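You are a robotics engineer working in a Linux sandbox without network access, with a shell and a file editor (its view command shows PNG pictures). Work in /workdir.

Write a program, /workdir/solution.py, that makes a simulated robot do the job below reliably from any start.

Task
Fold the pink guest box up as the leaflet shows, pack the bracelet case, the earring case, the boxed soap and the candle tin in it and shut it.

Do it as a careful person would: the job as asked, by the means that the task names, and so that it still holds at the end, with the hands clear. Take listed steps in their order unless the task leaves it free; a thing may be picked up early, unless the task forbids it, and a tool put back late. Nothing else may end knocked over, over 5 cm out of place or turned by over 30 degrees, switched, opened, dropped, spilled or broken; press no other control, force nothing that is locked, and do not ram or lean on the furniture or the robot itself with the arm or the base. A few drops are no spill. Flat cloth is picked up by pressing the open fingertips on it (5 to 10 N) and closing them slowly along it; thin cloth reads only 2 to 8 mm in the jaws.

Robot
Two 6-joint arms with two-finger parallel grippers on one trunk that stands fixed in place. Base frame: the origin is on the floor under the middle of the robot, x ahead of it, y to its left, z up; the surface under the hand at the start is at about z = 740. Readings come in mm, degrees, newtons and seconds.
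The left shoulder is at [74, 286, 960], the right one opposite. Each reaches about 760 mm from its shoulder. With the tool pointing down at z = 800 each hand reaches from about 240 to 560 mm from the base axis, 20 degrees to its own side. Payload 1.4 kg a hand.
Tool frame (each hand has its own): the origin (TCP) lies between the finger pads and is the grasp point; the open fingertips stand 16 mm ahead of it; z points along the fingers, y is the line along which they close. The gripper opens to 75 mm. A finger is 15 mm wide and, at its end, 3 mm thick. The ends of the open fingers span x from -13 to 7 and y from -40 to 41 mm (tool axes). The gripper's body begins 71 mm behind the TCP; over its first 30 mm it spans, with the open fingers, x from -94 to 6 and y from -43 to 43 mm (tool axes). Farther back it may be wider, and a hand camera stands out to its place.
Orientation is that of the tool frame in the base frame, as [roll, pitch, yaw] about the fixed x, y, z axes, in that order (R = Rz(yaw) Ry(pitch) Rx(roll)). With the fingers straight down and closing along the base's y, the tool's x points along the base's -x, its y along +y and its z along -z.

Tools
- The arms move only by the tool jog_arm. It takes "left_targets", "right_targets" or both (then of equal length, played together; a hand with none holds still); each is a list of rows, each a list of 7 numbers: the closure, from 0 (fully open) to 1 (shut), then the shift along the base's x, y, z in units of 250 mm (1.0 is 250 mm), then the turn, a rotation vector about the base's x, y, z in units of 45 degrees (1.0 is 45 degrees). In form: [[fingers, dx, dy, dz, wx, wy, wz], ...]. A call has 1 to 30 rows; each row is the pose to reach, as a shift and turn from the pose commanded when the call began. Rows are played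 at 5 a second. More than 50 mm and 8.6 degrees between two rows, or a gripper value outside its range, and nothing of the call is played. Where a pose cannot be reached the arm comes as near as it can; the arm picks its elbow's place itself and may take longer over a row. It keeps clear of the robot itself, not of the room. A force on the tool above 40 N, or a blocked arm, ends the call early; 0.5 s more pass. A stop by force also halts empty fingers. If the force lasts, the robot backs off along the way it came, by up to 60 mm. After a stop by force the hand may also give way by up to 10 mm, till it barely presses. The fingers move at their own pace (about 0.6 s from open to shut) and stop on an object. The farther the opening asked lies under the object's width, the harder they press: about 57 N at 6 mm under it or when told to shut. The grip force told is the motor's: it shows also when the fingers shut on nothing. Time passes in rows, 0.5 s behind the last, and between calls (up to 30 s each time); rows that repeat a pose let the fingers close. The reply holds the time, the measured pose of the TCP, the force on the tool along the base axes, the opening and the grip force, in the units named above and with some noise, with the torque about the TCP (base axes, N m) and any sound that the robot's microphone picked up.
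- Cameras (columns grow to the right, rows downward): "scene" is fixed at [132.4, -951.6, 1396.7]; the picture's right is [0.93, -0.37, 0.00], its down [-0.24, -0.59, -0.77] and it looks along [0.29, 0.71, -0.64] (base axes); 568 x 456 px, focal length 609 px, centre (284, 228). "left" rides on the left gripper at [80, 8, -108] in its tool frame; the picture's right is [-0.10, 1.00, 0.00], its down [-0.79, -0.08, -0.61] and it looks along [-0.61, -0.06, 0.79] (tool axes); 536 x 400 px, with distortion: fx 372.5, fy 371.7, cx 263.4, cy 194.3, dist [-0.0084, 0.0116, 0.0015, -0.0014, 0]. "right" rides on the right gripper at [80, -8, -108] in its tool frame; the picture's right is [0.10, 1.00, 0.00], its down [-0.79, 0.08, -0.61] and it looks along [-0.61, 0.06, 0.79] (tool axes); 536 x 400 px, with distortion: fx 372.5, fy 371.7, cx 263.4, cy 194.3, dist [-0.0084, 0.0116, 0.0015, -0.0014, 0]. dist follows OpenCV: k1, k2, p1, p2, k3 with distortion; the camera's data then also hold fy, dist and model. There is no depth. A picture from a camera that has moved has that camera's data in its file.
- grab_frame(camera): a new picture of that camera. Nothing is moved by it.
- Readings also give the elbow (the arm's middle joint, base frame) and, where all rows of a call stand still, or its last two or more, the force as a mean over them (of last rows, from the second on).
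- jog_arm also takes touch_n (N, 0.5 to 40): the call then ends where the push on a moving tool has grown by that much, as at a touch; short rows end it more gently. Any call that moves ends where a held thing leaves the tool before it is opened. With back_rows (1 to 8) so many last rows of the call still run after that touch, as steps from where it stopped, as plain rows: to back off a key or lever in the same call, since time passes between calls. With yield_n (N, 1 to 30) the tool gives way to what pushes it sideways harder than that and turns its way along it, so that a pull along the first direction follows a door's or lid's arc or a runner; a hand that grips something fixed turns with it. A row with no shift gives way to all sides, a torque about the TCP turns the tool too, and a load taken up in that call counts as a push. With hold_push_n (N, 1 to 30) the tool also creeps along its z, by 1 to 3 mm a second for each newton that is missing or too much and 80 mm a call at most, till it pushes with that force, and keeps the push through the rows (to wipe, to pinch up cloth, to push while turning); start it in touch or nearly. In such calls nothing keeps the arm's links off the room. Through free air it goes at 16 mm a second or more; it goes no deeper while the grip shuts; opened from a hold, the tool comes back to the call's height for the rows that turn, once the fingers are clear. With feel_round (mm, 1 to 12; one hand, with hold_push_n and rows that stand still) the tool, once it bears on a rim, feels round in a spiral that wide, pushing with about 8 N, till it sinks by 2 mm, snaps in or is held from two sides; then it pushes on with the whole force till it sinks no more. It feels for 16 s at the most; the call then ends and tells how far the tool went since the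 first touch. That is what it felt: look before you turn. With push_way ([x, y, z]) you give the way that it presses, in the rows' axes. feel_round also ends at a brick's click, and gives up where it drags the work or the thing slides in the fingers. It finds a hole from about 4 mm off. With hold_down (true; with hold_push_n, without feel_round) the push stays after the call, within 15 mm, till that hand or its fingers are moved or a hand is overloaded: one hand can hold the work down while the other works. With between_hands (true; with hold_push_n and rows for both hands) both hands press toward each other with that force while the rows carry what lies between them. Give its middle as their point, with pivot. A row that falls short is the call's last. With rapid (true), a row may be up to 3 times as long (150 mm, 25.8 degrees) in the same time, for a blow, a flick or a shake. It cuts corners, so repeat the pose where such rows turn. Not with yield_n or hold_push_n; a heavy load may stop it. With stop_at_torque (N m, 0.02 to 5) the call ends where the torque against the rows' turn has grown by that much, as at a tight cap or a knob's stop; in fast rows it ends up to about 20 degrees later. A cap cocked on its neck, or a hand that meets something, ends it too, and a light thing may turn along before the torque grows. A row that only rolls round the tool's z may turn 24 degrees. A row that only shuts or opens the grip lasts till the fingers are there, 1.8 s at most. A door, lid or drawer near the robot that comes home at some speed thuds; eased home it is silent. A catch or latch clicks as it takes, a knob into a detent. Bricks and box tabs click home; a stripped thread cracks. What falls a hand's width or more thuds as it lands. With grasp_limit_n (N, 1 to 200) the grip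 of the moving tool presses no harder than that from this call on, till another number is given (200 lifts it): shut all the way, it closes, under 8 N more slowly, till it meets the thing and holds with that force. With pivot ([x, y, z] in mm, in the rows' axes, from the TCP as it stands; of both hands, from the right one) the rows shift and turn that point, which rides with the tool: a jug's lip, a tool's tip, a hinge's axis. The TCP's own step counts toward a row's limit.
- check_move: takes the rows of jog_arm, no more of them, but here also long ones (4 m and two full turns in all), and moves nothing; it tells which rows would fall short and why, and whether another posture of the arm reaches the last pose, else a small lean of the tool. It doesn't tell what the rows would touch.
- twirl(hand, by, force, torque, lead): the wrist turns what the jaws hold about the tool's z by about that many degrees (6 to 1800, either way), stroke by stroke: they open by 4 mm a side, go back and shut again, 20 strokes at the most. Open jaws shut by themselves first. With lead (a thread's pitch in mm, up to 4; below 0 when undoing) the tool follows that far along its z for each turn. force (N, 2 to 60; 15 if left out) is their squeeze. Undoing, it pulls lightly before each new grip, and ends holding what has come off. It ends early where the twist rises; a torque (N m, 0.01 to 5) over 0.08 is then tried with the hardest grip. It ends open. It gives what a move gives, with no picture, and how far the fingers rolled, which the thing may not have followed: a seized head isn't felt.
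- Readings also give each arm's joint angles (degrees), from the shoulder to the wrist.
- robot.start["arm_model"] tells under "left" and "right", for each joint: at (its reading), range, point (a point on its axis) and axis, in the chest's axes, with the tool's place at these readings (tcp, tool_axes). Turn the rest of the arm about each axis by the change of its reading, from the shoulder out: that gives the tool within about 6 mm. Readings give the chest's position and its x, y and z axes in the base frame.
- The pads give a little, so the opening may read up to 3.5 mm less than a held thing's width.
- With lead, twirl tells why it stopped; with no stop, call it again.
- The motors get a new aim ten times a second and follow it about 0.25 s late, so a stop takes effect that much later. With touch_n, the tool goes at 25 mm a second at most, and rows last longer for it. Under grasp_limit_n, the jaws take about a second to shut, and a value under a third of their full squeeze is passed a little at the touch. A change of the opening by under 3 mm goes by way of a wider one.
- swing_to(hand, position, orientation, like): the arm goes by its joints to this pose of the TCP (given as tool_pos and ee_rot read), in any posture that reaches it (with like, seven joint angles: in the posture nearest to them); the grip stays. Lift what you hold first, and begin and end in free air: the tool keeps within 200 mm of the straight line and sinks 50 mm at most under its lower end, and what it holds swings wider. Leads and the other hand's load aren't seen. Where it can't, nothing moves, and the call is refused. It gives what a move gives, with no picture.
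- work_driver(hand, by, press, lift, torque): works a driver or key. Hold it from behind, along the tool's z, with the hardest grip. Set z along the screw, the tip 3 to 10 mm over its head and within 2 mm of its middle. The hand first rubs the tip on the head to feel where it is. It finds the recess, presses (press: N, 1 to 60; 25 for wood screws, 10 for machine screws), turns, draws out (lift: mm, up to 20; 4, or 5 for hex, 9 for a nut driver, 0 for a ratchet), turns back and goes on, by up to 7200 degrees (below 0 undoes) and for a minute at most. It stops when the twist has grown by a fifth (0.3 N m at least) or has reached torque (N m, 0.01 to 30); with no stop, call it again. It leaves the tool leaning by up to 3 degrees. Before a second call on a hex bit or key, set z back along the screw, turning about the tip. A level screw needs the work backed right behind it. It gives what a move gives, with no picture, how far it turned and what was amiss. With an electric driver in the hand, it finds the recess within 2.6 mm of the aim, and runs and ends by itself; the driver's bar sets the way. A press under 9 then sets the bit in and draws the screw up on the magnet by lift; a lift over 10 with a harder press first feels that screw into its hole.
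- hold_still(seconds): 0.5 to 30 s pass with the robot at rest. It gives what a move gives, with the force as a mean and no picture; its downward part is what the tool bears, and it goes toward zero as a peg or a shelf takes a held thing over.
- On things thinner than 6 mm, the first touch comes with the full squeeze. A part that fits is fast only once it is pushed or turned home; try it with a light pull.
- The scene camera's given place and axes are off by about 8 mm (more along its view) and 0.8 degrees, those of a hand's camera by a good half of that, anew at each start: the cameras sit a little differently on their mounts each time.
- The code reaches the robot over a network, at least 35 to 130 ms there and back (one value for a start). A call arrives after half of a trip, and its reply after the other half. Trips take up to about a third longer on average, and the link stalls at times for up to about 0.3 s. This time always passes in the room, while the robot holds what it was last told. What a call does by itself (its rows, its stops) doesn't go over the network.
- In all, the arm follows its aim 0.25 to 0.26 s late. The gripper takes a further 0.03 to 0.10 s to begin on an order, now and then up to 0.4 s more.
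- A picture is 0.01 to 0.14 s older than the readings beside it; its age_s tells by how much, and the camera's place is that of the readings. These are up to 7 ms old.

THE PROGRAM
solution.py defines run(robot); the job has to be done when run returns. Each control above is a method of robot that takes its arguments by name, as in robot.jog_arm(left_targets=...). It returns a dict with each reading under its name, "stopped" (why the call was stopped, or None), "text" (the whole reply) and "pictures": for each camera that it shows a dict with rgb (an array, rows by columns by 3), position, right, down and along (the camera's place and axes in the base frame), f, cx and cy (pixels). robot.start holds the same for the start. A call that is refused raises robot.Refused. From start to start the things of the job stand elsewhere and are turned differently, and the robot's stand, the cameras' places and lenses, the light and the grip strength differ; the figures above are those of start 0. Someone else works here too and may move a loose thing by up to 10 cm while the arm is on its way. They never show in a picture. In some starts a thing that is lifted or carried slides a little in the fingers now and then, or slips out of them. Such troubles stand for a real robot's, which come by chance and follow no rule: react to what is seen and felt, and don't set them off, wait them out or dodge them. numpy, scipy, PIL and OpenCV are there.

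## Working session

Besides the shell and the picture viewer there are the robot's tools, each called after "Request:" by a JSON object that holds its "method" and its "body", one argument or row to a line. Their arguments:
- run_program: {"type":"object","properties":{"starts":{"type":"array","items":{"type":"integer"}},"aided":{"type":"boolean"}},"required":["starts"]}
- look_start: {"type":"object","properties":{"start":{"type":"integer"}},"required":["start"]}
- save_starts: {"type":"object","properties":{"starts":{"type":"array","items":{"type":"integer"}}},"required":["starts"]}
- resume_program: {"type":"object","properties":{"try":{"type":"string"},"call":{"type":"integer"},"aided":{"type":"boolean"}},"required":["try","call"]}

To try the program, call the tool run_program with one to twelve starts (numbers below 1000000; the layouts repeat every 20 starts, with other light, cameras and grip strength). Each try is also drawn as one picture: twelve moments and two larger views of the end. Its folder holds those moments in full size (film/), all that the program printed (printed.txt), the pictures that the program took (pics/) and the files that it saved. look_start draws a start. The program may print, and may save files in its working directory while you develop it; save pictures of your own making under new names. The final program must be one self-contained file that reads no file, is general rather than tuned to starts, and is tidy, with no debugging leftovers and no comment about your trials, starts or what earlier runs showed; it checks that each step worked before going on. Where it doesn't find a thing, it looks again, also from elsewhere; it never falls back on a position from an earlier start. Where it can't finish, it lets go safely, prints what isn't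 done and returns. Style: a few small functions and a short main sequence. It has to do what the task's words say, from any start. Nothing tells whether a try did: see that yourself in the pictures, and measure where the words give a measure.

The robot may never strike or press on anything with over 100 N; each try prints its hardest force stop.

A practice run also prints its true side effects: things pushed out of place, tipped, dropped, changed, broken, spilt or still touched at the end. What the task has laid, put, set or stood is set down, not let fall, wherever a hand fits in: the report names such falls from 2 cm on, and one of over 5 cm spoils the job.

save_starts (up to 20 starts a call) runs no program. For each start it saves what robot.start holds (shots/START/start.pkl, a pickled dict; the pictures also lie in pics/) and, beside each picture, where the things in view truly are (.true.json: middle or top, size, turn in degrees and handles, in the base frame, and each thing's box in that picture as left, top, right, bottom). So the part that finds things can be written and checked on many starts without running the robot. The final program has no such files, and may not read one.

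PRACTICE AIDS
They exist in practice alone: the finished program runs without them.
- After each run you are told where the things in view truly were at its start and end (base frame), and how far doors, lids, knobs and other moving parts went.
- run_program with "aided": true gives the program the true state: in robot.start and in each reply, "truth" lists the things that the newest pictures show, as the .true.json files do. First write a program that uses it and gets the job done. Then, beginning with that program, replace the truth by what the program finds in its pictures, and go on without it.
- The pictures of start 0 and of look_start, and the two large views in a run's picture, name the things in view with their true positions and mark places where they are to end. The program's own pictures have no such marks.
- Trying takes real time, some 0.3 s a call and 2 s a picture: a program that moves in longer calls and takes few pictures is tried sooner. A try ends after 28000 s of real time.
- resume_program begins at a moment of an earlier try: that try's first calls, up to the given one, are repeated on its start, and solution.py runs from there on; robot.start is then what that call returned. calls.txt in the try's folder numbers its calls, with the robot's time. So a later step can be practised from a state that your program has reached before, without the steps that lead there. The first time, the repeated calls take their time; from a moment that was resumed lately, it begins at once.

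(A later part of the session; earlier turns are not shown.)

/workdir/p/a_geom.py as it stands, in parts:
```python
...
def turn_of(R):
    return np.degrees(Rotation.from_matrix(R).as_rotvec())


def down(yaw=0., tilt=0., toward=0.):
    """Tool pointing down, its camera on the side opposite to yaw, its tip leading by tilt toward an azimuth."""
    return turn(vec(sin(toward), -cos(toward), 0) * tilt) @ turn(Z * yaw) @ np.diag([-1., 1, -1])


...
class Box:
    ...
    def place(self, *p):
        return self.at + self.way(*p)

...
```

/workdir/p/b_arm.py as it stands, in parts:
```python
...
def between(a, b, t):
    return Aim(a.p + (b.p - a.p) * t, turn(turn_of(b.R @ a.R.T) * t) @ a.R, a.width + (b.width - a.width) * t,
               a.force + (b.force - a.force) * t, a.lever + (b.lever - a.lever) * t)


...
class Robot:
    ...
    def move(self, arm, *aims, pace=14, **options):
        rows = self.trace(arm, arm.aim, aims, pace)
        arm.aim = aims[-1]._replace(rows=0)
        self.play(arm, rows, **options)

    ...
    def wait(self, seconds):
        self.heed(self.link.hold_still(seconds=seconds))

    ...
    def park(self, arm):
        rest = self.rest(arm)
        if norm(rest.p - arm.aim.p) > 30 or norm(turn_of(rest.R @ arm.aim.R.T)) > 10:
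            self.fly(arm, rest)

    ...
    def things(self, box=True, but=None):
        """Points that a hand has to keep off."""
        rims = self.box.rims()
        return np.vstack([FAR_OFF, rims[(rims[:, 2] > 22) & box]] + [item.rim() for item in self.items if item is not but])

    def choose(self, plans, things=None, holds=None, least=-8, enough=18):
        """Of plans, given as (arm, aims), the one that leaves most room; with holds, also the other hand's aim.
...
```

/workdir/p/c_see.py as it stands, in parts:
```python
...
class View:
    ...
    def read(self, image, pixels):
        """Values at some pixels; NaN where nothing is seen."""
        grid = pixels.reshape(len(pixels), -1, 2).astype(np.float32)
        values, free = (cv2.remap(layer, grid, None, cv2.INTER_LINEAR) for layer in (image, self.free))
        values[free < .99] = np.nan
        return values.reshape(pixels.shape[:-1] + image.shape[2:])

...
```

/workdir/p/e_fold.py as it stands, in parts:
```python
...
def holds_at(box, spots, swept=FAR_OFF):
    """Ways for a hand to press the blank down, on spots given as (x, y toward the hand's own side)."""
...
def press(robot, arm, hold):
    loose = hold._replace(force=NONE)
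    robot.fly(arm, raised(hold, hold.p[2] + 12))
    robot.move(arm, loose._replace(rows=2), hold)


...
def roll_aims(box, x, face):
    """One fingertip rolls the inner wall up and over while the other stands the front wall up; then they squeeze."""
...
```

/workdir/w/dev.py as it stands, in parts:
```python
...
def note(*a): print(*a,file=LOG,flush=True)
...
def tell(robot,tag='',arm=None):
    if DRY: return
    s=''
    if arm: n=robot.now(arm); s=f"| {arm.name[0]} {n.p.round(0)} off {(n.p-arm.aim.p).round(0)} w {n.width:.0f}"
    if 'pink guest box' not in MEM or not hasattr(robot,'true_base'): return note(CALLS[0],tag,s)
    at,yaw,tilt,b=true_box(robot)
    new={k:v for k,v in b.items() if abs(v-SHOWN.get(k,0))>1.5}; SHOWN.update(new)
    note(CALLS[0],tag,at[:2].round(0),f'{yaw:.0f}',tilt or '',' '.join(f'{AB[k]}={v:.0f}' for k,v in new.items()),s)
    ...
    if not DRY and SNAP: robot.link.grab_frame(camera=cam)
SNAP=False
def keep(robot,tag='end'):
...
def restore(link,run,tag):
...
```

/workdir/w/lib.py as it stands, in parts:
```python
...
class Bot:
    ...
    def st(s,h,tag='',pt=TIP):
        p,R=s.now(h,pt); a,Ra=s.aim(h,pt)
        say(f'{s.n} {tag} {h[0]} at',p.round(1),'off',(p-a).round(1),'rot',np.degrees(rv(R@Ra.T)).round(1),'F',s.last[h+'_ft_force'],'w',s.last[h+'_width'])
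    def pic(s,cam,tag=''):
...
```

```bash
cd /workdir; sed -n 312,333p p/e_fold.py; cat runs/046_start102/log.txt | cut -c1-200
```

```text
def lid_aim(box, slope, press=0.):
    """The closed fingertips come under the end of the lid, slide toward its hinge and push it over."""
    lid = np.interp(slope, [50, 70, 88, 102, 124, 180], [0, 8, 14, 20, 34, 90])
    reach = np.interp(slope, [62, 86, 135, 157], [150, 55, 55, 90])
    R = down(box.yaw, np.interp(slope, [86, 120], [48, 40]), box.yaw + 90)
    under = box.point('lid', 0, -318, -7, back=slope - lid, lid=lid) + R[:, 2] * 25
    on_face = box.point('lid', 0, -145 - reach, -5, back=slope - lid, lid=lid)
    share = np.clip((slope - 50) / 12, 0, 1)
    force = np.interp(slope, [45, 90, 135, 157], [0, 1.5, 3, 2]) + press
    return Aim(under + (on_face - under) * share, R, 0., box.way(0, sin(slope), cos(slope)) * force)


def shut_lid(robot):
    """The right hand pushes the lid over; the left one holds the box and then guides the flap in."""
    box, left, right = robot.box, robot.left, robot.right
    see(robot, left, 'back', 'lid')
    first = box.bend['back'] + box.bend['lid']

    def guide(y, z, force=NONE, lean=22):
        return Aim(box.place(0, y, z), down(box.yaw, lean, box.yaw - 90), 0., force)
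   offset [ 0.2  0.4 -0.6  0.   0.3  0.3]
   offset [ 0.1  0.2 -0.1 -0.1  0.2  0.2]
   offset [-0.1  0.4 -0.   0.1 -0.   0.1]
   offset [-0.1  0.4 -0.   0.1 -0.   0.1]
blank 2.11839346541911 [456.  16.   0.] -6.0
TRUE base [458.  10. 752.] -7.3
left 12 [-0.88 11.28  4.22  0.01 -1.09  1.92 -0.06 -0.55  0.28 -1.35 -2.06 -1.7  -3.11  5.43 -2.23  0.12  0.36 -0.06  0.    0.09  0.05  0.44  0.76  0.  ] [0.9 0.8 1.3 1.2 0.4 0.8 1.2 1.4 0.8 1.4 0.7 0
right 10 [-7.31  0.25  4.26 -0.2  -0.76  0.95  0.03  0.39 -0.49 -2.34 -1.39 -0.28 -2.08 -2.14 -3.82 -0.2  -0.4   0.03  0.    0.03  0.05  0.35  0.72  0.  ] [0.3 0.5 0.4 0.5 1.4 1.  0.8 0.9 1.  0.9]
KEPT get_ready 59 72.6 cpu 15
    confirm bracelet [  7. 321.   7.] 0.77 0.69 err [ 0.3  0.1 -0.5] 0 tilt 4/0
    confirm candle t [  36. -520.    7.] 0.72 0.56 err [ 2.1 -0.3  0.7] 0 tilt 12/11
    confirm boxed so [237. 239.  -4.] 0.69 0.60 err [-0.3  0.8 -2.5] 0 tilt 1/0
    confirm earring  [-105.  386.    9.] 0.52 0.58 err [ 0.5 -0.7  1.7] -1 tilt 13/12
KEPT find_items 91 138.3 cpu 52
96 held [-1. -0.] 0  Sn=10 | l [-89.  65.  -0.] off [17. -1.  1.] w 5
101 see [-1. -1.] 0.0 q0.63 err [-0.2 -0.6] -0.3 Sn=11/10
106 held [0. 0.] 0  Sn=45 | l [-106.   76.   12.] off [ 1.  1. 13.] w 49
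112 see [-1. -0.] -0.1 q0.53 err [-0.5 -0.1] 0.6 Sn=20/19
114 see [-1.  0.] -0.1 q0.61 err [-0.8  0.4] 0.6 Sn=20/19
119 top [ 1. -1.] 0  Sn=146 Efn=-25 Ebn=-25 | r [-11. -65.  20.] off [0. 1. 2.] w 75
126 see [0. 1.] 0.5 q0.80 err [-0.8  1.6] 0.1 Sn=90/90 Efn=-35/-37 Ebn=-36/-37
bring [458.4   7.2] [-42.   -5.1  -0. ]
133 see [-40.  -2.] 1.2 q0.69 err [1.7 0.8] -0.1 Sn=88/89
room None -inf
RETRY NoRoom('the hands have no room') ['attempt', 'fold_sides', 'fold_up', 'flick', 'choose']
133 retry [-42.  -2.] 1  Sn=89 Efn=-37 Ebn=-37 
142 see [-41.  -1.] 1.5 q0.77 err [0.6 1.3] 0.2 Sn=88/89 Efn=-35/-37 Ebn=-36/-37
146 see [-43.  -3.] 1.2 q0.77 err [-0.9 -0.2] -0.1 Sf=-1/0 Eff=1/1 Ebf=1/0
bring [415.    9.2] [-26.8  -3.3  -0. ]
153 see [-66.  -4.] 1.8 q0.74 err [2.8 2.2] 0.5 Sn=88/89
   ! 157 ['stopped in row 3 (left hand): the arm was blocked (hand on something outside); the commanded pose is now the measured one']
165 see [-67.  -6.] 1.5 q0.80 err [1.6 0.1] 0.2 Sf=3/4
170 held [-70.  -6.] 1  Sf=17 | l [11. 70. -4.] off [-26.   6.  -3.] w 0
175 see [-68.  -4.] 1.9 q0.82 err [1.6 1.7] 0.6 Sf=17/17
180 top [-70.  -6.] 1  Sf=148 Eff=-29 Ebf=-28 | r [-58. -83.  17.] off [-3. -5. -1.] w 75
187 see [-71.  -5.] 1.1 q0.91 err [-0.2  1. ] -0.3 Sf=93/92 Eff=-39/-40 Ebf=-40/-40
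KEPT fold_sides 187 369.5 cpu 96
191 see [-72.  -6.] 1.3 q0.83 err [-1.4  0.3] -0.0 Sf=92/92 Sn=89/89 Ebf=-40/-40 Ebn=-36/-37
197 top [-71.  -6.] 1  Sf=90 Eff=-40 Ebf=156 | r [ -0. -52.  30.] off [-1.  1. -4.] w 2
203 see [-72.  -4.] 1.3 q0.78 err [-0.7  1.6] -0.1 Sf=90/90 Ebf=90/90
206 top [-71.  -6.] 1  Sn=78 Ebn=-35 Ebf=90 | r [-140.  -56.   33.] off [ 1. -1. -1.] w 0
212 see [-69.  -6.] 1.1 q0.69 err [ 1.6 -0.3] -0.3 Sn=78/78 Ebn=8/-35
215 top [-71.  -6.] 1   | r [-138.  -58.   34.] off [ 2. -1. -0.] w 0
221 see [-70.  -5.] 1.2 q0.69 err [0.3 1. ] -0.1 Sn=77/78 Ebn=-33/-35
224 top [-71.  -6.] 1  Sn=89 Ebn=157 | r [-139.  -53.   34.] off [1. 3. 0.] w 3
230 see [-71.  -5.] 1.2 q0.76 err [0.2 1.1] -0.1 Sn=89/90 Ebn=91/91
KEPT fold_back_ears 232 495.0 cpu 122
237 held [-71.  -5.] 1  Sf=86 T=8 I=2 | l [-79. 142.  -2.] off [  3. -22.  -1.] w 0
242 see [-71.  -5.] 1.0 q0.72 err [0.7 0.5] -0.3 I=10/10
247 held [-72.  -8.] 1  T=37 I=20 | l [-83. 156.  16.] off [-1. -7. 17.] w 51
253 see [-71.  -6.] 1.4 q0.82 err [0.9 2.1] 0.1 I=22/20
257 see [-72.  -8.] 1.4 q0.84 err [-0.7  0.4] 0.1 Sf=86/86 Sn=90/90 Eff=-40/-39 Efn=-35/-37
263 top [-72.  -8.] 1  Sf=91 Eff=140 Ebn=90 T=14 I=6 | l [-13.  50.  35.] off [1. 1. 1.] w 2
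269 see [-72.  -7.] 1.2 q0.83 err [-0.3  0.8] -0.1 Sf=92/91 Eff=79/80
272 top [-72.  -7.] 1  Efn=139 Eff=80 | l [-131.   47.   35.] off [2. 0. 1.] w 2
278 see [-72.  -7.] 1.3 q0.74 err [-0.1  0.6] -0.0 Sn=91/90 Efn=79/80
KEPT fold_front_ears 280 620.0 cpu 149
284 see [-72.  -6.] 1.1 q0.79 err [-0.8  1.4] -0.2 I=23/20
289 rolled [-72.  -7.] 1  Efn=90 Eff=90 F=88 T=97 I=47 | l [-88.  73.  25.] off [ 1. -3. 10.] w 29
291 shut [-72.  -7.] 1  T=71 I=109 | l [-90.  80.   2.] off [-1. -2. -9.] w 8
   ! 292 ['heard: click, click']
292 down [-72.  -7.] 1  T=80 I=100 | l [-90.  81.  -2.] off [-0. -1. -4.] w 9
302 see [-73.  -6.] 1.2 q0.89 err [-1.6  0.7] -0.1 F=89/90
KEPT fold_front 302 675.8 cpu 156
307 held [-72.  -7.] 1  T=89 I=90 Wf=4 | r [   4. -251.    3.] off [-22.  -2.   4.] w 14
312 see [-72.  -6.] 1.5 q0.84 err [-0.2  1.3] 0.1 Wf=5/4
317 held [-72.  -7.] 1  Wf=15 | r [   4. -250.   -2.] off [-25.  -2.  -0.] w 0
322 see [-73.  -8.] 1.7 q0.84 err [-0.9 -0.6] 0.3 Wf=15/15
327 top [-72.  -8.] 1  Wf=169 | r [ -58. -253.    7.] off [-5. -0. -5.] w 75
334 see [-74.  -7.] 1.3 q0.84 err [-2.1  0.9] -0.0 Wf=100/99
room right 3.35
339 held [-74.  -7.] 0  Wn=10 Wf=99 | r [-141. -231.    4.] off [22.  3.  5.] w 16
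344 see [-74.  -6.] 0.8 q0.84 err [-0.4  2.4] 0.4 Wn=11/10
room right 1.87
349 held [-72.  -7.] 1  Wn=22 | r [-153. -230.    5.] off [13.  2.  6.] w 20
   ! 353 ["right hand out of reach, approached as far as the arm can: row 2 (row 2: the arm would meet the robot's body; short by 14.0 mm and 5.0 degrees)"]
356 see [-72.  -6.] 1.9 q0.91 err [-1.   1.2] 0.6 Wn=23/22
360 top [-71.  -7.] 2  Wn=160 | r [ -74. -251.   11.] off [ 1. -0. -2.] w 75
367 see [-72.  -7.] 2.1 q0.90 err [-1.7  0.2] -0.2 Wn=93/93
372 held [-71.  -8.] 2  Wn=93 P=6 | r [ -60. -319.    4.] off [-0. 18.  5.] w 14
377 see [-71.  -8.] 1.9 q0.87 err [-0.2 -0.3] -0.4 P=8/6
382 held [-70. -10.] 2  P=17 | r [ -60. -320.    4.] off [-0. 19.  6.] w 17
387 see [-70. -11.] 1.8 q0.90 err [ 0.7 -0.6] -0.5 P=20/17
391 top [-70. -10.] 2  P=119 | r [ -61. -273.   31.] off [ 1.  4. -1.] w 75
398 see [-72.  -8.] 2.0 q0.80 err [-1.4  2.4] -0.3 P=68/68
KEPT fold_wings_and_flap 398 896.3 cpu 189
403 up [-70. -10.] 2  L=2 Wn=90 P=68 | r [-150.  -89.  150.] off [ 1. -3. -4.] w 3
405 rest [-70. -10.] 1  L=-1 | r [-148. -200.  123.] off [-1.  1.  1.] w 30
410 see [-73.  -7.] 1.9 q0.92 err [-2.4  2.7] 0.6 B=30/30 L=-1/-1
KEPT raise_lid 410 936.7 cpu 193
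    fit bracelet [  7. 320.   8.] 0.70 0.75 err [ 0.6 -0.4  0.3] -0 tilt 5/0
   home [1.3 3.9 0. ] [-1.7 -0.5 -0.8]
417 at [-70. -10.] 1  B=30 | l [ 10. 321.   8.] off [ 2. -2.  4.] w 64
418 shut [-70. -10.] 1   | l [  9. 322.   5.] off [ 1. -2.  2.] w 39
    fit bracelet [-73.  -6.  82.] 0.59 0.61 err [ 1.9  1.1 -1. ] -1 tilt 2/0
   seat [ 1.   0.1 -1.4]
   home [-0.1 -1.   0. ] [0.8 0.8 0.8]
424 down [-70. -10.] 1   | l [-72.  -4.   9.] off [-0.  2. -0.] w 39
    fit bracelet [-74.  -3.  12.] 0.73 0.89 err [1.4 2.3 1.5] -0 tilt 4/0
    fit earring  [-105.  389.    7.] 0.76 1.20 err [0.2 0.3 0. ] 0 tilt 13/12
   home [-1.9  1.   0. ] [-0.2 -1.  -1.7]
432 at [-70. -10.] 1   | l [-105.  390.    4.] off [2. 0. 2.] w 70
433 shut [-70. -10.] 1   | l [-106.  390.    3.] off [ 1. -0.  1.] w 46
    fit earring  [-106.  -58.  101.] 0.62 0.60 err [ 1.5 -0.3  0.9] -0 tilt 12/12
   seat [-2.9 -0.7 -1.1]
   home [0. 0. 0.] [ 0.3 -1.  -2.1]
437 down [-70. -10.] 2   | l [-109.  -54.   15.] off [-2.  1.  5.] w 45
    fit earring  [-109.  -52.   15.] 0.66 1.20 err [2.5 2.  2.2] 0 tilt 2/0
room None -inf
    fit boxed so [236. 237.  -4.] 0.67 1.02 err [-1.4 -1.1 -2.6] -0 tilt 1/0
   home [ 1.6 -0.5  0. ] [-2.3  0.2 -2.3]
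447 at [-70. -10.] 2   | l [239. 237.  -3.] off [1. 0. 5.] w 75
448 shut [-70. -10.] 2   | l [237. 237.  -9.] off [-0.  0. -1.] w 64
    fit boxed so [-96. 230.  62.] 0.59 0.69 err [4. 8. 2.] 15 tilt 1/1
   seat [-11.2   2.7   0.2]
   home [-1.   1.8  0. ] [0.9 0.4 0.6]
454 down [-70. -10.] 2   | l [-103.  252.    1.] off [1. 2. 1.] w 64
    fit boxed so [-104.  235.    9.] 0.67 1.11 err [0.4 1.7 0.6] 2 tilt 1/0
    fit boxed so [-104.  234.    9.] 0.75 1.22 err [1.1 0.6 0.9] 1 tilt 1/0
   home [-2.  -0.5  0. ] [ 0.3 -0.1 -0.5]
462 at [-70. -10.] 2   | l [-103.  233.    8.] off [ 3. -1.  3.] w 75
463 shut [-70. -10.] 2   | l [-103.  233.    5.] off [ 2. -0.  1.] w 65
    fit boxed so [-73.  45.  80.] 0.57 0.75 err [2.4 2.7 0.1] 0 tilt 10/0
   seat [ 0.3  0.7 -1.4]
   home [ 0.6 -3.9  0. ] [-0.7  0.6  0.6]
470 down [-70. -10.] 2   | l [-77.  41.   9.] off [-3.  3. -1.] w 65
    fit boxed so [-77.  39.  12.] 0.55 1.22 err [ 1.9 -1.8  0.5] -0 tilt 4/0
    fit candle t [  37. -521.    5.] 0.81 1.13 err [ 3.4  1.2 -0.5] -0 tilt 11/11
   home [-1.8 -0.9  0. ] [ 0.9 -0.7 -0.6]
479 at [-70. -10.] 2   | r [  36. -520.    4.] off [1. 2. 4.] w 75
480 shut [-70. -10.] 2   | r [  36. -520.    1.] off [1. 2. 1.] w 53
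    fit candle t [-41. -55.  99.] 0.77 0.84 err [ 1.6  2.  -2.8] 0 tilt 11/11
   seat [-2.5  1.2 -3.7]
   home [ 1.8 -2.6  0. ] [0.  1.5 3.1]
487 down [-70. -10.] 2   | r [-39. -64.  10.] off [-3. -0.  1.] w 53
    fit candle t [-40. -63.  10.] 0.78 1.12 err [ 0.2  2.5 -2.5] 0 tilt 0/0
KEPT pack_all 490 1069.3 cpu 203
494 see [-72. -10.] 2.0 q0.61 err [-2. -0.] -0.3 B=30/30 L=-1/-1
499 up [-70. -10.] 2  B=79 L=5 | r [ -68. -120.  108.] off [0. 1. 4.] w 0
500 over [-70. -10.] 2  B=90 L=61 | r [-74. -41.  86.] off [ -2. -10.  -8.] w 0
501 guide [-70. -10.] 2  P=94 | l [-74.  65.  63.] off [ 1. -2. -2.] w 0
502 tuck [-70.  -6.] 2  L=79 P=110 | r [-73. -26.  64.] off [ -1. -13.  -6.] w 0
504 lid [-71.  -6.] 2  L=92 P=88 | r [-76. -27.  48.] off [ -3. -15.  -7.] w 0
505 shut [-71.  -6.] 2   | l [-76.  66.  45.] off [ -2.   8. -11.] w 0
513 see [-70.  -5.] 1.9 q0.77 err [0.4 1. ] -0.4 B=86/88 L=95/94
KEPT shut_lid 514 1131.9 cpu 212
DONE
```

View /workdir/start0/pics/000_scene.png

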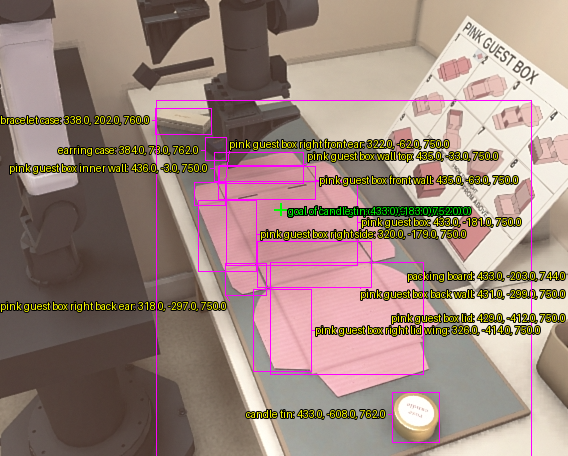

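```bash
cd /workdir; for s in 105 108; do echo == $s; cut -c1-170 runs/046_start$s/log.txt | grep -v offset | tail -n +8; done; ls w pics | tr '\n' ' '
```

```text
== 105
    confirm boxed so [152. 362.   8.] 0.66 0.59 err [2.4 0.4 0.4] 2 tilt 3/0
    confirm earring  [-118.  337.    9.] 0.53 0.56 err [ 0.5  0.5 -0.7] 1 tilt 3/0
KEPT find_items 91 142.6 cpu 54
96 held [-1.  0.] 0  Sn=9 | r [-84. -68.   3.] off [22. -2.  4.] w 16
101 see [-1.  2.] 0.0 q0.69 err [-0.3  1.6] -0.3 Sn=10/9
106 held [ 5. -1.] 0  Sn=40 | r [-101.  -66.   12.] off [ 6. -2. 14.] w 49
112 see [5. 0.] 0.3 q0.68 err [-0.1  1.3] -0.1 Sn=17/16
117 top [ 6. -1.] 0  Sn=147 Efn=-27 Ebn=-27 | r [ -3. -68.  21.] off [ 2. -3.  3.] w 75
124 see [ 8. -0.] 0.6 q0.85 err [0.9 0.8] 0.2 Sn=89/90 Efn=-33/-34 Ebn=-32/-32
bring [ 434.7 -190.6] [-87.4  63.7  -0. ]
131 see [-80.  65.] 0.2 q0.85 err [0.8 2.2] -0.2 Sn=88/89
136 held [-80.  63.] 0  Sn=89 | r [ 5. -1.  2.] off [-22.  -0.   3.] w 19
141 see [-78.  64.] -0.1 q0.75 err [2.3 0.6] -0.5 Sf=0/1
146 held [-79.  63.] 0  Sf=13 | r [ 4. -3.  1.] off [-24.  -1.   2.] w 13
151 see [-78.  64.] -0.2 q0.76 err [1.4 0.7] -0.5 Sf=13/13
156 held [-87.  63.] 0  Sf=43 | r [18. -3. 10.] off [-9. -0. 12.] w 49
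162 see [-86.  62.] 0.1 q0.85 err [ 1.  -0.8] -0.3 Sf=21/21
167 top [-90.  61.] -2  Sf=145 Efn=-34 Eff=-22 Ebf=-22 | r [-79.  -8.  16.] off [-3. -4. -2.] w 75
174 see [-90.  61.] -1.8 q0.85 err [1.1 0.4] -0.1 Sf=88/87 Eff=-20/-20 Ebf=-21/-20
KEPT fold_sides 174 341.9 cpu 84
178 see [-91.  62.] -1.9 q0.83 err [0.8 0.9] -0.3 Sf=88/87 Sn=89/89 Ebf=-21/-20 Ebn=-33/-32
184 top [-91.  61.] -2  Sf=89 Eff=-20 Ebf=156 | r [-22.  10.  34.] off [-1. -0. -0.] w 2
190 see [-90.  62.] -1.9 q0.75 err [1.3 0.9] -0.3 Sf=88/87 Ebf=91/90
room right 5.08
room right 5.08
197 top [-91.  61.] -2  Sf=87 Ebn=157 Ebf=90 | r [-162.   13.   35.] off [ 1. -2.  1.] w 2
203 see [-89.  61.] -1.9 q0.82 err [ 1.9 -0.4] -0.3 Sn=89/90 Ebn=92/90
KEPT fold_back_ears 205 426.9 cpu 101
   ! 209 ['stopped in row 3 (left hand): the force on the tool passed its limit at 40 N (the readings are from after the stop); the commanded pose is now the measured one
217 see [-92.  61.] -2.4 q0.66 err [-0.2 -0.5] 0.2 I=6/5
   ! 221 ['stopped in row 3 (left hand): the force on the tool passed its limit at 42 N (the readings are from after the stop); the commanded pose is now the measured one
229 see [-91.  59.] -3.0 q0.67 err [-0.1  0.3] -0.3 I=12/11
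   ! 233 ['stopped in row 3 (left hand): the force on the tool passed its limit at 42 N (the readings are from after the stop); the commanded pose is now the measured one
241 see [-92.  58.] -3.8 q0.75 err [ 0.6 -0.5] -0.1 I=15/14
245 see [-92.  57.] -3.5 q0.67 err [ 0.3 -0.7] 0.1 Sf=88/87 Sn=91/90 Eff=-20/-20 Efn=-33/-34
251 top [-92.  58.] -4  Sf=90 Eff=139 Ebn=90 T=10 I=4 | l [-29. 110.  31.] off [-0.  0. -3.] w 2
257 see [-88.  58.] -3.1 q0.47 err [4.8 0.3] 0.5 Sf=90/87 Eff=80/80
259 see [-88.  58.] -3.2 q0.59 err [4.4 0.4] 0.5 Sf=90/87 Eff=80/80
262 top [-92.  58.] -4  Efn=138 Eff=80 | l [-145.  116.   34.] off [-1. -2. -0.] w 3
268 see [-91.  58.] -3.4 q0.78 err [ 1.7 -0.1] 0.3 Sn=81/89 Efn=3/79
271 top [-92.  58.] -4  Sn=85 Efn=136 | l [-144.  121.   36.] off [4. 3. 2.] w 0
277 see [-90.  58.] -3.6 q0.60 err [ 2.  -0.3] 0.0 Sn=82/83 Efn=80/80
KEPT fold_front_ears 279 591.1 cpu 142
283 see [-91.  59.] -3.6 q0.81 err [1.2 1.2] 0.1 I=16/14
289 held [-92.  59.] -4  Sn=83 Sf=92 Efn=80 Eff=90 | r [-79. 207.  -0.] off [ -6. -18.   1.] w 0
294 see [-91.  59.] -4.1 q0.68 err [1.8 0.2] -0.5 I=16/14
299 held [-92.  59.] -4   | r [-76. 211.   8.] off [ -5. -14.   9.] w 18
304 see [-90.  58.] -4.0 q0.65 err [ 2.3 -0.9] -0.4 I=15/14
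309 held [-91.  59.] -4   | r [-75. 204.   0.] off [ -4. -20.   2.] w 0
314 see [-90.  58.] -4.0 q0.68 err [1.4 0.5] -0.3 I=16/14
320 rolled [-91.  57.] -4  Sn=87 Efn=93 Eff=93 F=90 T=64 I=77 | l [-98. 140.  33.] off [ 1. -0. 19.] w 24
322 shut [-91.  57.] -4  Sn=88 Efn=90 Eff=90 T=68 I=112 | l [-100.  147.    4.] off [-1.  1. -7.] w 8
323 down [-91.  57.] -4   | l [-100.  147.   -4.] off [-1.  1. -6.] w 9
326 shut [-92.  59.] -4 1 T=72 I=108 | l [-101.  148.    4.] off [-2.  2. -7.] w 9
327 down [-92.  59.] -4   | l [-101.  149.   -4.] off [-2.  3. -6.] w 9
330 shut [-93.  59.] -4 2 T=74 I=106 B=2 | l [-101.  148.    5.] off [-3.  2. -6.] w 8
331 down [-93.  59.] -4  B=0 | l [-102.  149.   -4.] off [-3.  3. -6.] w 9
342 see [-93.  62.] -2.8 q0.69 err [-0.1  5.3] 0.8 F=56/51
RETRY Failed('the front wall did not lock') ['attempt', 'fold_front']
342 retry [-93.  57.] -4  Sn=90 Efn=87 T=41 I=65 
351 see [-94.  62.] -3.5 q0.61 err [-0.5  5.4] 0.2 I=90/106
356 rolled [-93.  57.] -4  Efn=83 Eff=83 F=9 T=61 I=85 | l [-103.  173.   19.] off [ 1. 27.  4.] w 32
358 shut [-93.  56.] -4  Sn=88 Efn=89 Eff=85 F=14 T=66 I=111 | l [-104.  150.    9.] off [-0. -1. -2.] w 0
359 down [-93.  57.] -4  Efn=84 Eff=80 F=-0 T=69 I=115 | l [-104.  153.   -1.] off [-0.  2. -3.] w 0
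362 shut [-93.  57.] -4  Sn=80 Efn=88 F=13 T=66 I=111 | l [-104.  149.   15.] off [-1. -2.  4.] w 0
363 down [-93.  57.] -4  Efn=80 F=-0 T=68 I=115 | l [-105.  154.   -1.] off [-1.  3. -3.] w 0
366 shut [-93.  57.] -4  Sn=73 Efn=82 F=12 T=66 I=111 | l [-104.  150.   14.] off [-1. -1.  3.] w 0
367 down [-93.  57.] -4  Efn=80 F=-0 T=68 I=116 | l [-104.  155.   -1.] off [-0.  4. -3.] w 0
378 see [-101.  111.] -2.6 q0.14 err [-6.7 54. ] 1.1 F=95/9
380 see [-98. 112.] -2.6 q0.18 err [-3.3 54.9] 1.1 F=95/9
382 see [-100.  111.] -1.9 q0.19 err [-5.9 54.3] 1.7 F=95/9
RETRY Failed('the box does not look as expected') ['attempt', 'fold_front', 'see']
382 retry [-94.  57.] -4  Efn=82 I=112 
391 see [-95. 110.] -4.2 q0.14 err [-0.2 52.5] -0.6 I=110/112
393 see [-92. 109.] -4.4 q0.13 err [ 2.2 52. ] -0.7 I=110/112
395 see [-94.  96.] -3.3 q0.13 err [ 0.3 39.4] 0.4 I=112/112
RETRY Failed('the box does not look as expected') ['attempt', 'fold_front', 'see']
395 retry [-94.  57.] -4   
404 see [-93. 110.] -4.2 q0.13 err [ 1.1 52.6] -0.6 I=110/112
406 see [-92. 107.] -3.8 q0.13 err [ 2.5 50.3] -0.2 I=110/112
408 see [-94.  96.] -3.2 q0.14 err [ 0.8 39.1] 0.4 I=110/112
FAILED locking the front wall Failed('the box does not look as expected') ['attempt', 'fold_front', 'see']
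408 end [-94.  57.] -4   
KEPT failed 408 869.5 cpu 196
== 108
    confirm bracelet [-11. 388.   8.] 0.68 0.66 err [-0.5 -0.5 -0.1] 0 tilt 2/0
    confirm candle t [ 152. -359.    9.] 0.63 0.64 err [-0.5 -2.2 -0.7] 0 tilt 1/0
    confirm earring  [-125.  244.   11.] 0.59 0.56 err [-0.5  0.2  1.1] -0 tilt 4/0
KEPT find_items 91 136.5 cpu 55
96 held [ 2. -0.] 0  Sf=9 | r [ 83. -67.  -1.] off [-24.  -1.   1.] w 16
101 see [ 2. -1.] -0.2 q0.82 err [-0.1 -1.2] -0.5 Sf=8/9
106 held [ 4. -0.] 0  Sf=16 | r [ 82. -65.  -2.] off [-25.   2.  -0.] w 14
111 see [ 4. -1.] -0.3 q0.85 err [-0.2 -1.3] -0.6 Sf=16/16
116 top [-0. -2.] -2  Sf=147 Eff=-28 Ebf=-28 | r [  4. -80.  15.] off [-9. -4. -3.] w 75
123 see [ 0. -2.] -2.5 q0.85 err [1. 0.] 0.2 Sf=90/89 Eff=-30/-29 Ebf=-27/-27
bring [341.4 -73.3] [36.6 -0.5  0. ]
130 see [38. -3.] -2.5 q0.80 err [ 0.3 -0.5] 0.2 Sf=90/89
136 held [36. -2.] -2  Sn=5 Sf=89 | l [-44.  66.   3.] off [21. -1.  4.] w 8
141 see [35. -3.] -2.2 q0.82 err [-1.  -0.6] -0.4 Sn=6/5
146 held [37. -3.] -2  Sn=16 | l [-54.  65.   3.] off [14. -2.  4.] w 9
151 see [37. -4.] -2.1 q0.73 err [-0.4 -1. ] -0.3 Sn=17/15
156 top [37. -3.] -2  Sn=147 Efn=-26 Ebn=-26 | r [ 26. -70.  21.] off [ 2. -0.  2.] w 75
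163 see [37. -4.] -1.5 q0.89 err [-0.7 -0.9] 0.3 Sn=90/90 Efn=-34/-35 Ebn=-34/-35
KEPT fold_sides 163 309.4 cpu 81
167 see [38. -4.] -1.5 q0.89 err [-0.  -0.7] 0.2 Sf=89/89 Sn=91/90 Ebf=-27/-27 Ebn=-36/-35
173 top [38. -4.] -2  Sn=90 Efn=-35 Ebf=157 | r [107. -52.  33.] off [-1.  3. -1.] w 2
179 see [38. -5.] -1.6 q0.79 err [-0.3 -1. ] 0.1 Sf=90/90 Ebf=91/90
182 top [38. -4.] -2  Ebn=157 | r [-34. -49.  34.] off [1. 2. 0.] w 2
188 see [37. -5.] -1.6 q0.86 err [-1.2 -0.5] 0.2 Sn=90/90 Ebn=91/90
KEPT fold_back_ears 190 383.0 cpu 96
195 held [38. -4.] -2  T=4 I=2 | l [ 34. 153.   7.] off [  1. -11.   8.] w 25
200 see [37. -4.] -1.7 q0.63 err [-1.1 -0.4] 0.1 I=9/7
205 held [38. -6.] -2  T=18 I=22 | l [ 33. 162.  14.] off [-1. -3. 16.] w 53
211 see [38. -5.] -1.6 q0.72 err [-0.3  0.2] 0.2 I=13/12
216 held [38. -8.] -2  I=31 | l [ 34. 160.  14.] off [-0. -2. 16.] w 51
222 see [36. -7.] -1.8 q0.78 err [-0.6  0.5] -0.0 I=20/18
226 see [37. -8.] -1.8 q0.91 err [-0.2 -0. ] -0.0 Sf=89/88 Sn=90/90 Eff=-29/-29 Efn=-34/-35
232 top [37. -7.] -2  Eff=139 Ebn=90 Ebf=90 T=6 | l [97. 46. 34.] off [-1. -0. -0.] w 2
238 see [38. -8.] -1.7 q0.87 err [ 1.2 -0.1] 0.1 Sf=91/90 Eff=79/80
241 top [37. -7.] -2  Efn=139 Eff=80 | l [-19.  50.  36.] off [2. 0. 2.] w 2
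247 see [35. -7.] -1.7 q0.85 err [-1.7 -0.6] 0.0 Sn=90/90 Efn=79/80
KEPT fold_front_ears 249 517.1 cpu 127
253 see [37. -5.] -1.6 q0.75 err [0.5 1. ] 0.2 I=22/18
258 rolled [37. -7.] -2  Sn=87 Efn=89 Eff=89 F=88 T=64 I=82 | l [26. 72. 23.] off [ 1. -5.  9.] w 32
   ! 259 ['stopped in row 4 (left hand): the force on the tool passed its limit at 40 N (the readings are from after the stop); the commanded pose is now the measured one
RETRY HeldUp('stopped in row 4 (left hand): the force on the tool passed its limit at 40 N (the readings are from after the stop); the commanded pose is now the measured 
259 retry [37. -6.] -2  T=58 I=100 
   ! 262 ['stopped in row 10 (left hand): the held thing left the tool; the commanded pose is now the measured one']
RETRY HeldUp('stopped in row 10 (left hand): the held thing left the tool; the commanded pose is now the measured one') ['attempt', 'free', 'move', 'play', 'heed']
262 retry [35.  8.] -1 5 Sn=89 F=84 T=36 I=98 B=-2 
272 see [ 37. -71.] -0.6 q0.32 err [ -1.  -56.3] 0.1 I=48/87
274 see [ 38. -70.] -0.5 q0.44 err [  0.7 -55.1] 0.2 I=49/87
276 see [ 38. -72.] -0.6 q0.45 err [ -0.1 -57.1] 0.1 I=47/87
282 rolled [ 40. -21.] -2  Efn=103 Eff=103 F=91 T=31 I=56 B=0 | l [26. 87. 42.] off [ 2. 76. 27.] w 24
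284 shut [ 40. -22.] -2  Efn=98 Eff=98 | l [25. 73. 36.] off [ 1. 57. 25.] w 0
285 down [ 40. -22.] -2  Efn=95 Eff=95 T=39 | l [23. 90. 13.] off [-1. 74. 11.] w 0
288 shut [ 40. -23.] -2 3 T=34 B=3 | l [24. 82. 25.] off [ 0. 66. 14.] w 0
289 down [ 40. -23.] -2  T=38 B=0 | l [22. 90. 11.] off [-1. 73.  9.] w 0
292 shut [ 40. -24.] -2 3 T=34 B=3 | l [23. 82. 23.] off [-1. 66. 12.] w 0
293 down [ 40. -25.] -2  T=37 B=0 | l [22. 89. 10.] off [-2. 72.  8.] w 0
RETRY NoRoom('the left arm does not reach') ['attempt', 'fold_front', 'press', 'move', 'trace']
298 retry [  26. -145.] -5  Efn=86 Eff=86 F=52 T=31 
FAILED locking the front wall NoRoom('the left arm does not reach') ['attempt', 'free', 'move', 'trace']
298 end [  26. -145.] -5   
KEPT failed 298 633.9 cpu 142
pics:  w: C.pkl __pycache__ a.png b.png balls.pkl cal.py dev.py dry.py feas.py fold.py geo.py kin.py kin0.py last.sh lay.py lib.py lib0.py mont.py p_045 rect.py show.py t1.py t10.py t11.py t12.py t13.py t2.py t20.py t21.py t22.py t23.py t24.py t25.py t3.py t4.py t5.py t6.py t7.py t8.py t9.py tb.py tc.py ti.py tr.py vis0.py 
```

```bash
cd /workdir; ls runs/002_start0 runs/002_start0/pics | head -40; cat w/rect.py | head -30; cat shots/17/pics/*scene*.true.json | head -c 1500
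```

```text
runs/002_start0:
calls.txt
film.png
printed.txt
solution.py
import cv2,numpy as np
im=cv2.imread('shots/0/pics/000_scene.png')
# crease crossings picked in the 3x picture
src=(np.array([[678,597],[950,542],[768,792],[1073,720],[937,1117],[1262,1022],[806,862],[1117,786]],float)+0.5)/3-0.5
dst=np.array([[-87.5,90],[87.5,90],[-87.5,-90],[87.5,-90],[-82,-318],[82,-318],[-84,-145],[84,-145]],float)
H,_=cv2.findHomography(dst,src)
S=3
M=np.array([[0,-1/S,170],[-1/S,0,230],[0,0,1]])
out=cv2.warpPerspective(im,H@M,(620*S,340*S),flags=cv2.INTER_CUBIC|cv2.WARP_INVERSE_MAP)
for y in range(-380,231,20):
    u=int((230-y)*S); cv2.line(out,(u,0),(u,1020),(255,0,0) if y%100==0 else (120,120,120),1); cv2.putText(out,str(y),(u-15,12),0,.4,(0,0,0))
for x in range(-160,161,20):
    v=int((170-x)*S); cv2.line(out,(0,v),(1860,v),(255,0,0) if x%100==0 else (120,120,120),1); cv2.putText(out,str(x),(0,v),0,.4,(0,0,0))
cv2.imwrite('w/a.png',out)
{"time_s": 0.0, "things": [{"name": "pink guest box", "centre": [348.0, -28.0, 750.0], "size": [173.0, 183.0, 3.0], "yaw": 180.0, "tilt": 0, "foot_top_z": [749.0, 752.0], "box": [227, 226, 323, 266]}, {"name": "bracelet case", "centre": [478.0, 340.0, 760.0], "size": [115.0, 40.0, 22.0], "yaw": 69.0, "tilt": 0, "foot_top_z": [749.0, 771.0], "box": [220, 162, 241, 185]}, {"name": "pink guest box inside", "top": [348.0, -30.0, 752.0], "size": [146.0, 146.0], "yaw": 180.0}, {"name": "earring case", "centre": [278.0, 437.0, 753.0], "size": [46.0, 46.0, 26.0], "yaw": -94.0, "tilt": 0, "foot_top_z": [740.0, 766.0], "box": [151, 176, 171, 193]}, {"name": "boxed soap", "centre": [210.0, 180.0, 760.0], "size": [65.0, 42.0, 22.0], "yaw": 60.0, "tilt": 0, "foot_top_z": [749.0, 771.0], "box": [186, 216, 194, 224]}, {"name": "candle tin", "centre": [366.0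, -557.0, 753.0], "size": [54.0, 54.0, 26.0], "yaw": 57.0, "tilt": 0, "foot_top_z": [740.0, 766.0], "box": [445, 347, 477, 377]}, {"name": "pink guest box inner wall", "centre": [348.0, 149.0, 750.0], "handles": [[348.0, 167.0, 750.0]], "moves": "turns", "axis": [1.0, 0.0, 0.0], "pivot": [348.0, 123.0, 750.0], "now": 0.0, "shut_open": [90.0, 0.0], "box": [205, 201, 252, 230]}, {"name": "pink guest box wall top", "centre": [348.0, 120.0, 750.0], "moves": "turns", "axis": [1.0, 0.0, 0.0], "pivot": [348.0, 116.0, 750.0], "now": -0.0, "shut_open": [90.0, 0.0], "box": [215, 213, 251, 231]}, {"name": "pink guest box front wall", "centre": [348.ls: cannot access 'runs/002_start0/pics': No such file or directory
```

```bash
cd /workdir; for d in runs/00[3-6]*; do echo $d $(ls $d/pics 2>/dev/null | grep -c png); done; ls runs/003_start17/pics | grep png | head -30; cat w/mont.py
```

```text
runs/003_start17 0
runs/003_start6 0
runs/004_start17 0
runs/005_start17 0
runs/006_start17 0
import sys,glob
from PIL import Image,ImageDraw
def mont(files,out='/workdir/w/a.png',cols=4,scale=1.0,labels=None):
    ims=[Image.open(f).convert('RGB') if isinstance(f,str) else Image.fromarray(f) for f in files]
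    w=int(max(i.width for i in ims)*scale);h=int(max(i.height for i in ims)*scale)
    cols=min(cols,len(ims))
    W=Image.new('RGB',(w*cols,h*((len(ims)+cols-1)//cols)))
    for k,(i,f) in enumerate(zip(ims,files)):
        i=i.resize((int(i.width*scale),int(i.height*scale)),Image.LANCZOS)
        lab=labels[k] if labels else (f.split('/')[-1][:-4] if isinstance(f,str) else str(k))
        d=ImageDraw.Draw(i);d.rectangle((0,0,7*len(lab)+4,13),fill=(0,0,0));d.text((2,1),lab,fill=(255,255,0))
        W.paste(i,(w*(k%cols),h*(k//cols)))
    W.save(out)
if __name__=='__main__':
    mont(sys.argv[3:],cols=int(sys.argv[1]),scale=float(sys.argv[2]))ls: cannot access 'runs/003_start17/pics': No such file or directory
```

```bash
cd /workdir; cat > w/t30.py <<'E'
import sys; sys.path.insert(0,'/workdir/w')
from dev import *
best=[]
import cv2
im=cv2.imread('shots/0/pics/000_scene.png')
for n in (0,5,3,11,7,4):
    im=cv2.imread(f'shots/{n}/pics/000_scene.png'); best.append(cv2.resize(im[0:300,330:568],None,fx=2.6,fy=2.6,interpolation=cv2.INTER_CUBIC))
cv2.imwrite('w/a.png',np.hstack(best[:2]))
E
python3 w/t30.py; df -h /workdir | tail -1; du -sh runs
```

```text
/dev/vda        252G  2.5G   79G   3% /
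966M	runs
```

View /workdir/w/a.png

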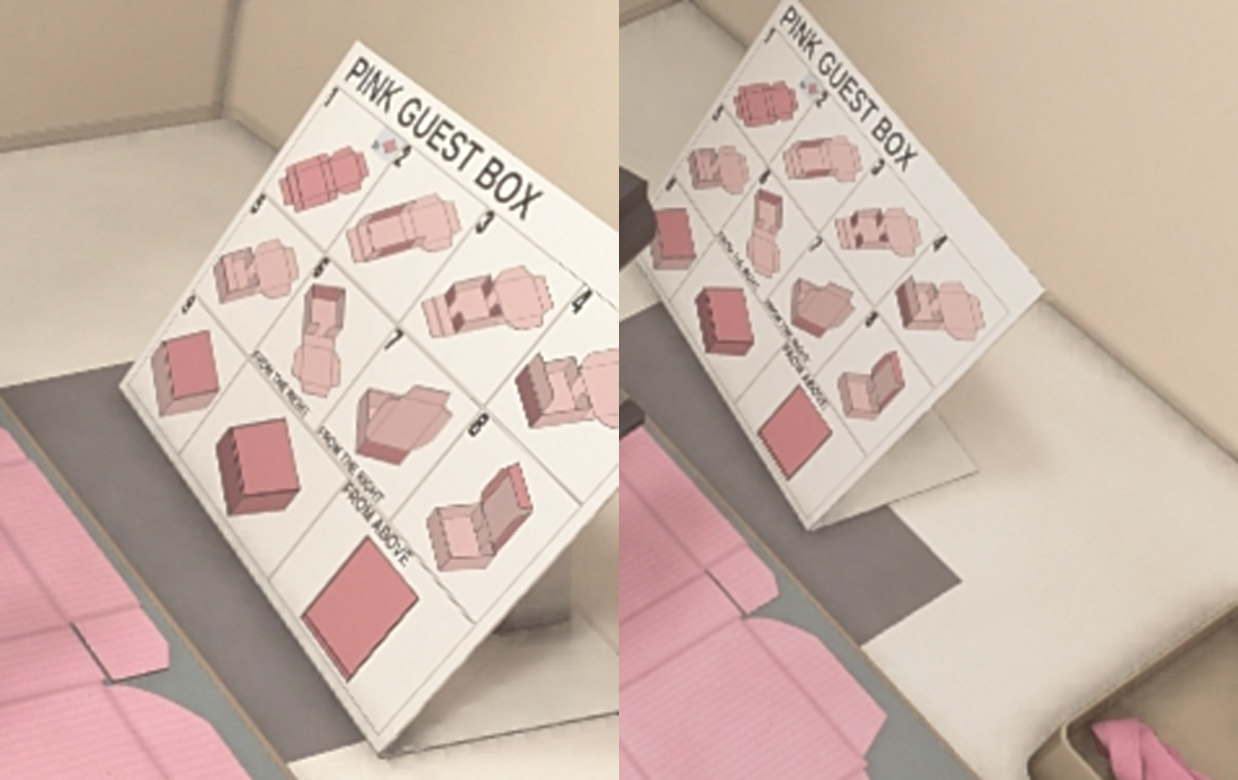

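```bash
cd /workdir; cp -r p w/p_046; python3 - <<'E'
s=open('w/dev.py').read()
s=s.replace("""w {n.width:.0f}\"""","""w {n.width:.0f} g {robot.reading[arm.name+'_finger_force']:.0f} f {vec(*robot.reading[arm.name+'_ft_force']).round(0)}\"""")
s=s.replace("if abs(v-SHOWN.get(k,0))>1.5}","if abs(v-SHOWN.get(k,0))>FINE[0]}").replace("SNAP=False","SNAP=False; FINE=[1.5]")
open('w/dev.py','w').write(s)
E
cat > solution.py <<'E'
import sys; sys.path.insert(0,'/workdir/w')
import dev
from dev import *
def run(link):
    robot=dev.restore(link,'046_start108','fold_front_ears'); FINE[0]=.7
    box, arm = robot.box, robot.left
    see(robot, arm, 'inner')
    plans = [(arm, roll_aims(box, x, face)) for x, face in product((-15, 10), (0, 180))]
    _, aims, hold = robot.choose(plans, robot.things(False), holds_at(box, [(-15, 55), (-15, 40), (-15, 70)]))
    note('hold',hold.p,turn_of(hold.R@down()),turn_of(aims[0].R@down()))
    robot.park(robot.right)
    robot.fly(arm, aims[0])
    press(robot, robot.right, hold)
    robot.move(arm, *aims[1:19]); tell(robot,'k5',arm)
    for k in range(19,len(aims),2):
        robot.move(arm, *aims[k:k+2]); tell(robot,f'k{(k-2)/3:.1f}',arm)
    robot.wait(1); tell(robot,'wait',arm)
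    snap=robot.link.grab_frame(camera='left'); robot.link.grab_frame(camera='scene');robot.link.grab_frame(camera='right')
    R = arm.aim.R; x = (arm.aim.p - box.at) @ box.way(1, 0, 0)
    a=arm.aim; deep=Aim(box.place(x, 79, 0), R, 32., -20 * Z)
    try:
        for t in np.linspace(0,1,7)[1:]:
            robot.move(arm,between(a,deep,t)); tell(robot,f'deep{t:.1f}',arm)
    except HeldUp: tell(robot,'stop',arm)
E
```

```text
(no output)
```

Request:
{"method": "resume_program", "body": {
  "try": "046_start108",
  "call": 249,
  "aided": true
}}

```text
start 108: the program ran to its end; ended at 560 s after 27 calls; force stops 0; side effects: guest box is still touched; guest box inner is still touched; picture: runs/047_start108/film.png
truly, at the start (base frame, mm): pink guest box middle [346.0, -79.0, 750.0], turned -179.0 degrees; bracelet case middle [330.0, 309.0, 760.0], turned -144.0 degrees; pink guest box inside top [346.0, -80.0, 752.0], turned -179.0 degrees; earring case middle [218.0, 163.0, 762.0], turned 115.0 degrees; boxed soap middle [444.0, 347.0, 759.0], turned 48.0 degrees; candle tin middle [503.0, -434.0, 762.0], turned -2.0 degrees; pink guest box right side middle [233.0, -80.0, 750.0], turned to -0.0 degrees (shut 90.0, open 0.0); pink guest box inner wall middle [344.0, 99.0, 750.0], turned to 0.0 degrees (shut 90.0, open 0.0); packing board middle [347.0, -100.0, 744.0], turned -89.0 degrees; pink guest box wall top middle [344.0, 70.0, 750.0], turned to 0.0 degrees (shut 90.0, open 0.0); pink guest box right front ear middle [232.0, 37.0, 750.0], turned to -0.0 degrees (shut 90.0, open 0.0); pink guest box front wall middle [345.0, 40.0, 750.0], turned to -0.0 degrees (shut 90.0, open 0.0); pink guest box right back ear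 middle [235.0, -198.0, 750.0], turned to 0.0 degrees (shut 90.0, open 0.0); pink guest box back wall middle [348.0, -197.0, 750.0], turned to -0.0 degrees (shut 90.0, open 0.0); pink guest box left side middle [459.0, -77.0, 750.0], turned to -0.0 degrees (shut 90.0, open 0.0); pink guest box left front ear middle [458.0, 41.0, 750.0], turned to -0.0 degrees (shut 90.0, open 0.0)
truly, at the end (base frame, mm): pink guest box middle [387.0, -85.0, 750.0], turned 179.0 degrees; bracelet case middle [329.0, 308.0, 760.0], turned -144.0 degrees; pink guest box inside top [387.0, -87.0, 752.0], turned 179.0 degrees; earring case middle [218.0, 163.0, 762.0], turned 115.0 degrees; boxed soap middle [444.0, 349.0, 759.0], turned 48.0 degrees; candle tin middle [502.0, -434.0, 762.0], turned -2.0 degrees; pink guest box front wall middle [389.0, 7.0, 777.0], turned to 88.8 degrees (shut 90.0, open 0.0); pink guest box inner wall middle [389.0, -7.0, 782.0], turned to 99.1 degrees (shut 90.0, open 0.0); pink guest box wall top middle [389.0, 4.0, 805.0], turned to 61.7 degrees (shut 90.0, open 0.0); pink guest box right front ear middle [331.0, 5.0, 778.0], turned to 89.5 degrees (shut 90.0, open 0.0); packing board middle [346.0, -100.0, 744.0], turned -89.0 degrees; pink guest box right back ear middle [326.0, -172.0, 778.0], turned to 90.0 degrees (shut 90.0, open 0.0); pink guest box back wall middle [384.0, -203.0, 750.0], turned to 0.1 degrees (shut 90.0, open 0.0); pink guest box left back ear middle [443.0, -175.0, 778.0], turned to 88.9 degrees (shut 90.0, open 0.0); pink guest box right side middle [299.0, -83.0, 777.0], turned to 87.4 degrees (shut 90.0, open 0.0); pink guest box left side middle [474.0, -87.0, 777.0], turned to 87.4 degrees (shut 90.0, open 0.0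)
truly, parts that move: pink guest box right side turns from 90 (shut) to 0 (open) degrees: -0 at the start, -0 to 155.4 on the way, 87.4 at the end; pink guest box inner wall turns from 90 (shut) to 0 (open) degrees: 0 at the start, 0 to 99.1 on the way, 99.1 at the end; pink guest box wall top turns from 90 (shut) to 0 (open) degrees: 0 at the start, 0 to 64.9 on the way, 61.7 at the end; pink guest box right front ear turns from 90 (shut) to 0 (open) degrees: -0 at the start, -58.8 to 138.1 on the way, 89.5 at the end; pink guest box front wall turns from 90 (shut) to 0 (open) degrees: -0 at the start, -0.3 to 90.2 on the way, 88.8 at the end; pink guest box right back ear turns from 90 (shut) to 0 (open) degrees: 0 at the start, -58.8 to 158 on the way, 90 at the end; pink guest box back wall turns from 90 (shut) to 0 (open) degrees: -0 at the start, -0 to 0.1 on the way, 0.1 at the end; pink guest box left side turns from 90 (shut) to 0 (open) degrees: -0 at the start, -0 to 153.1 on the way, 87.4 at the end
```

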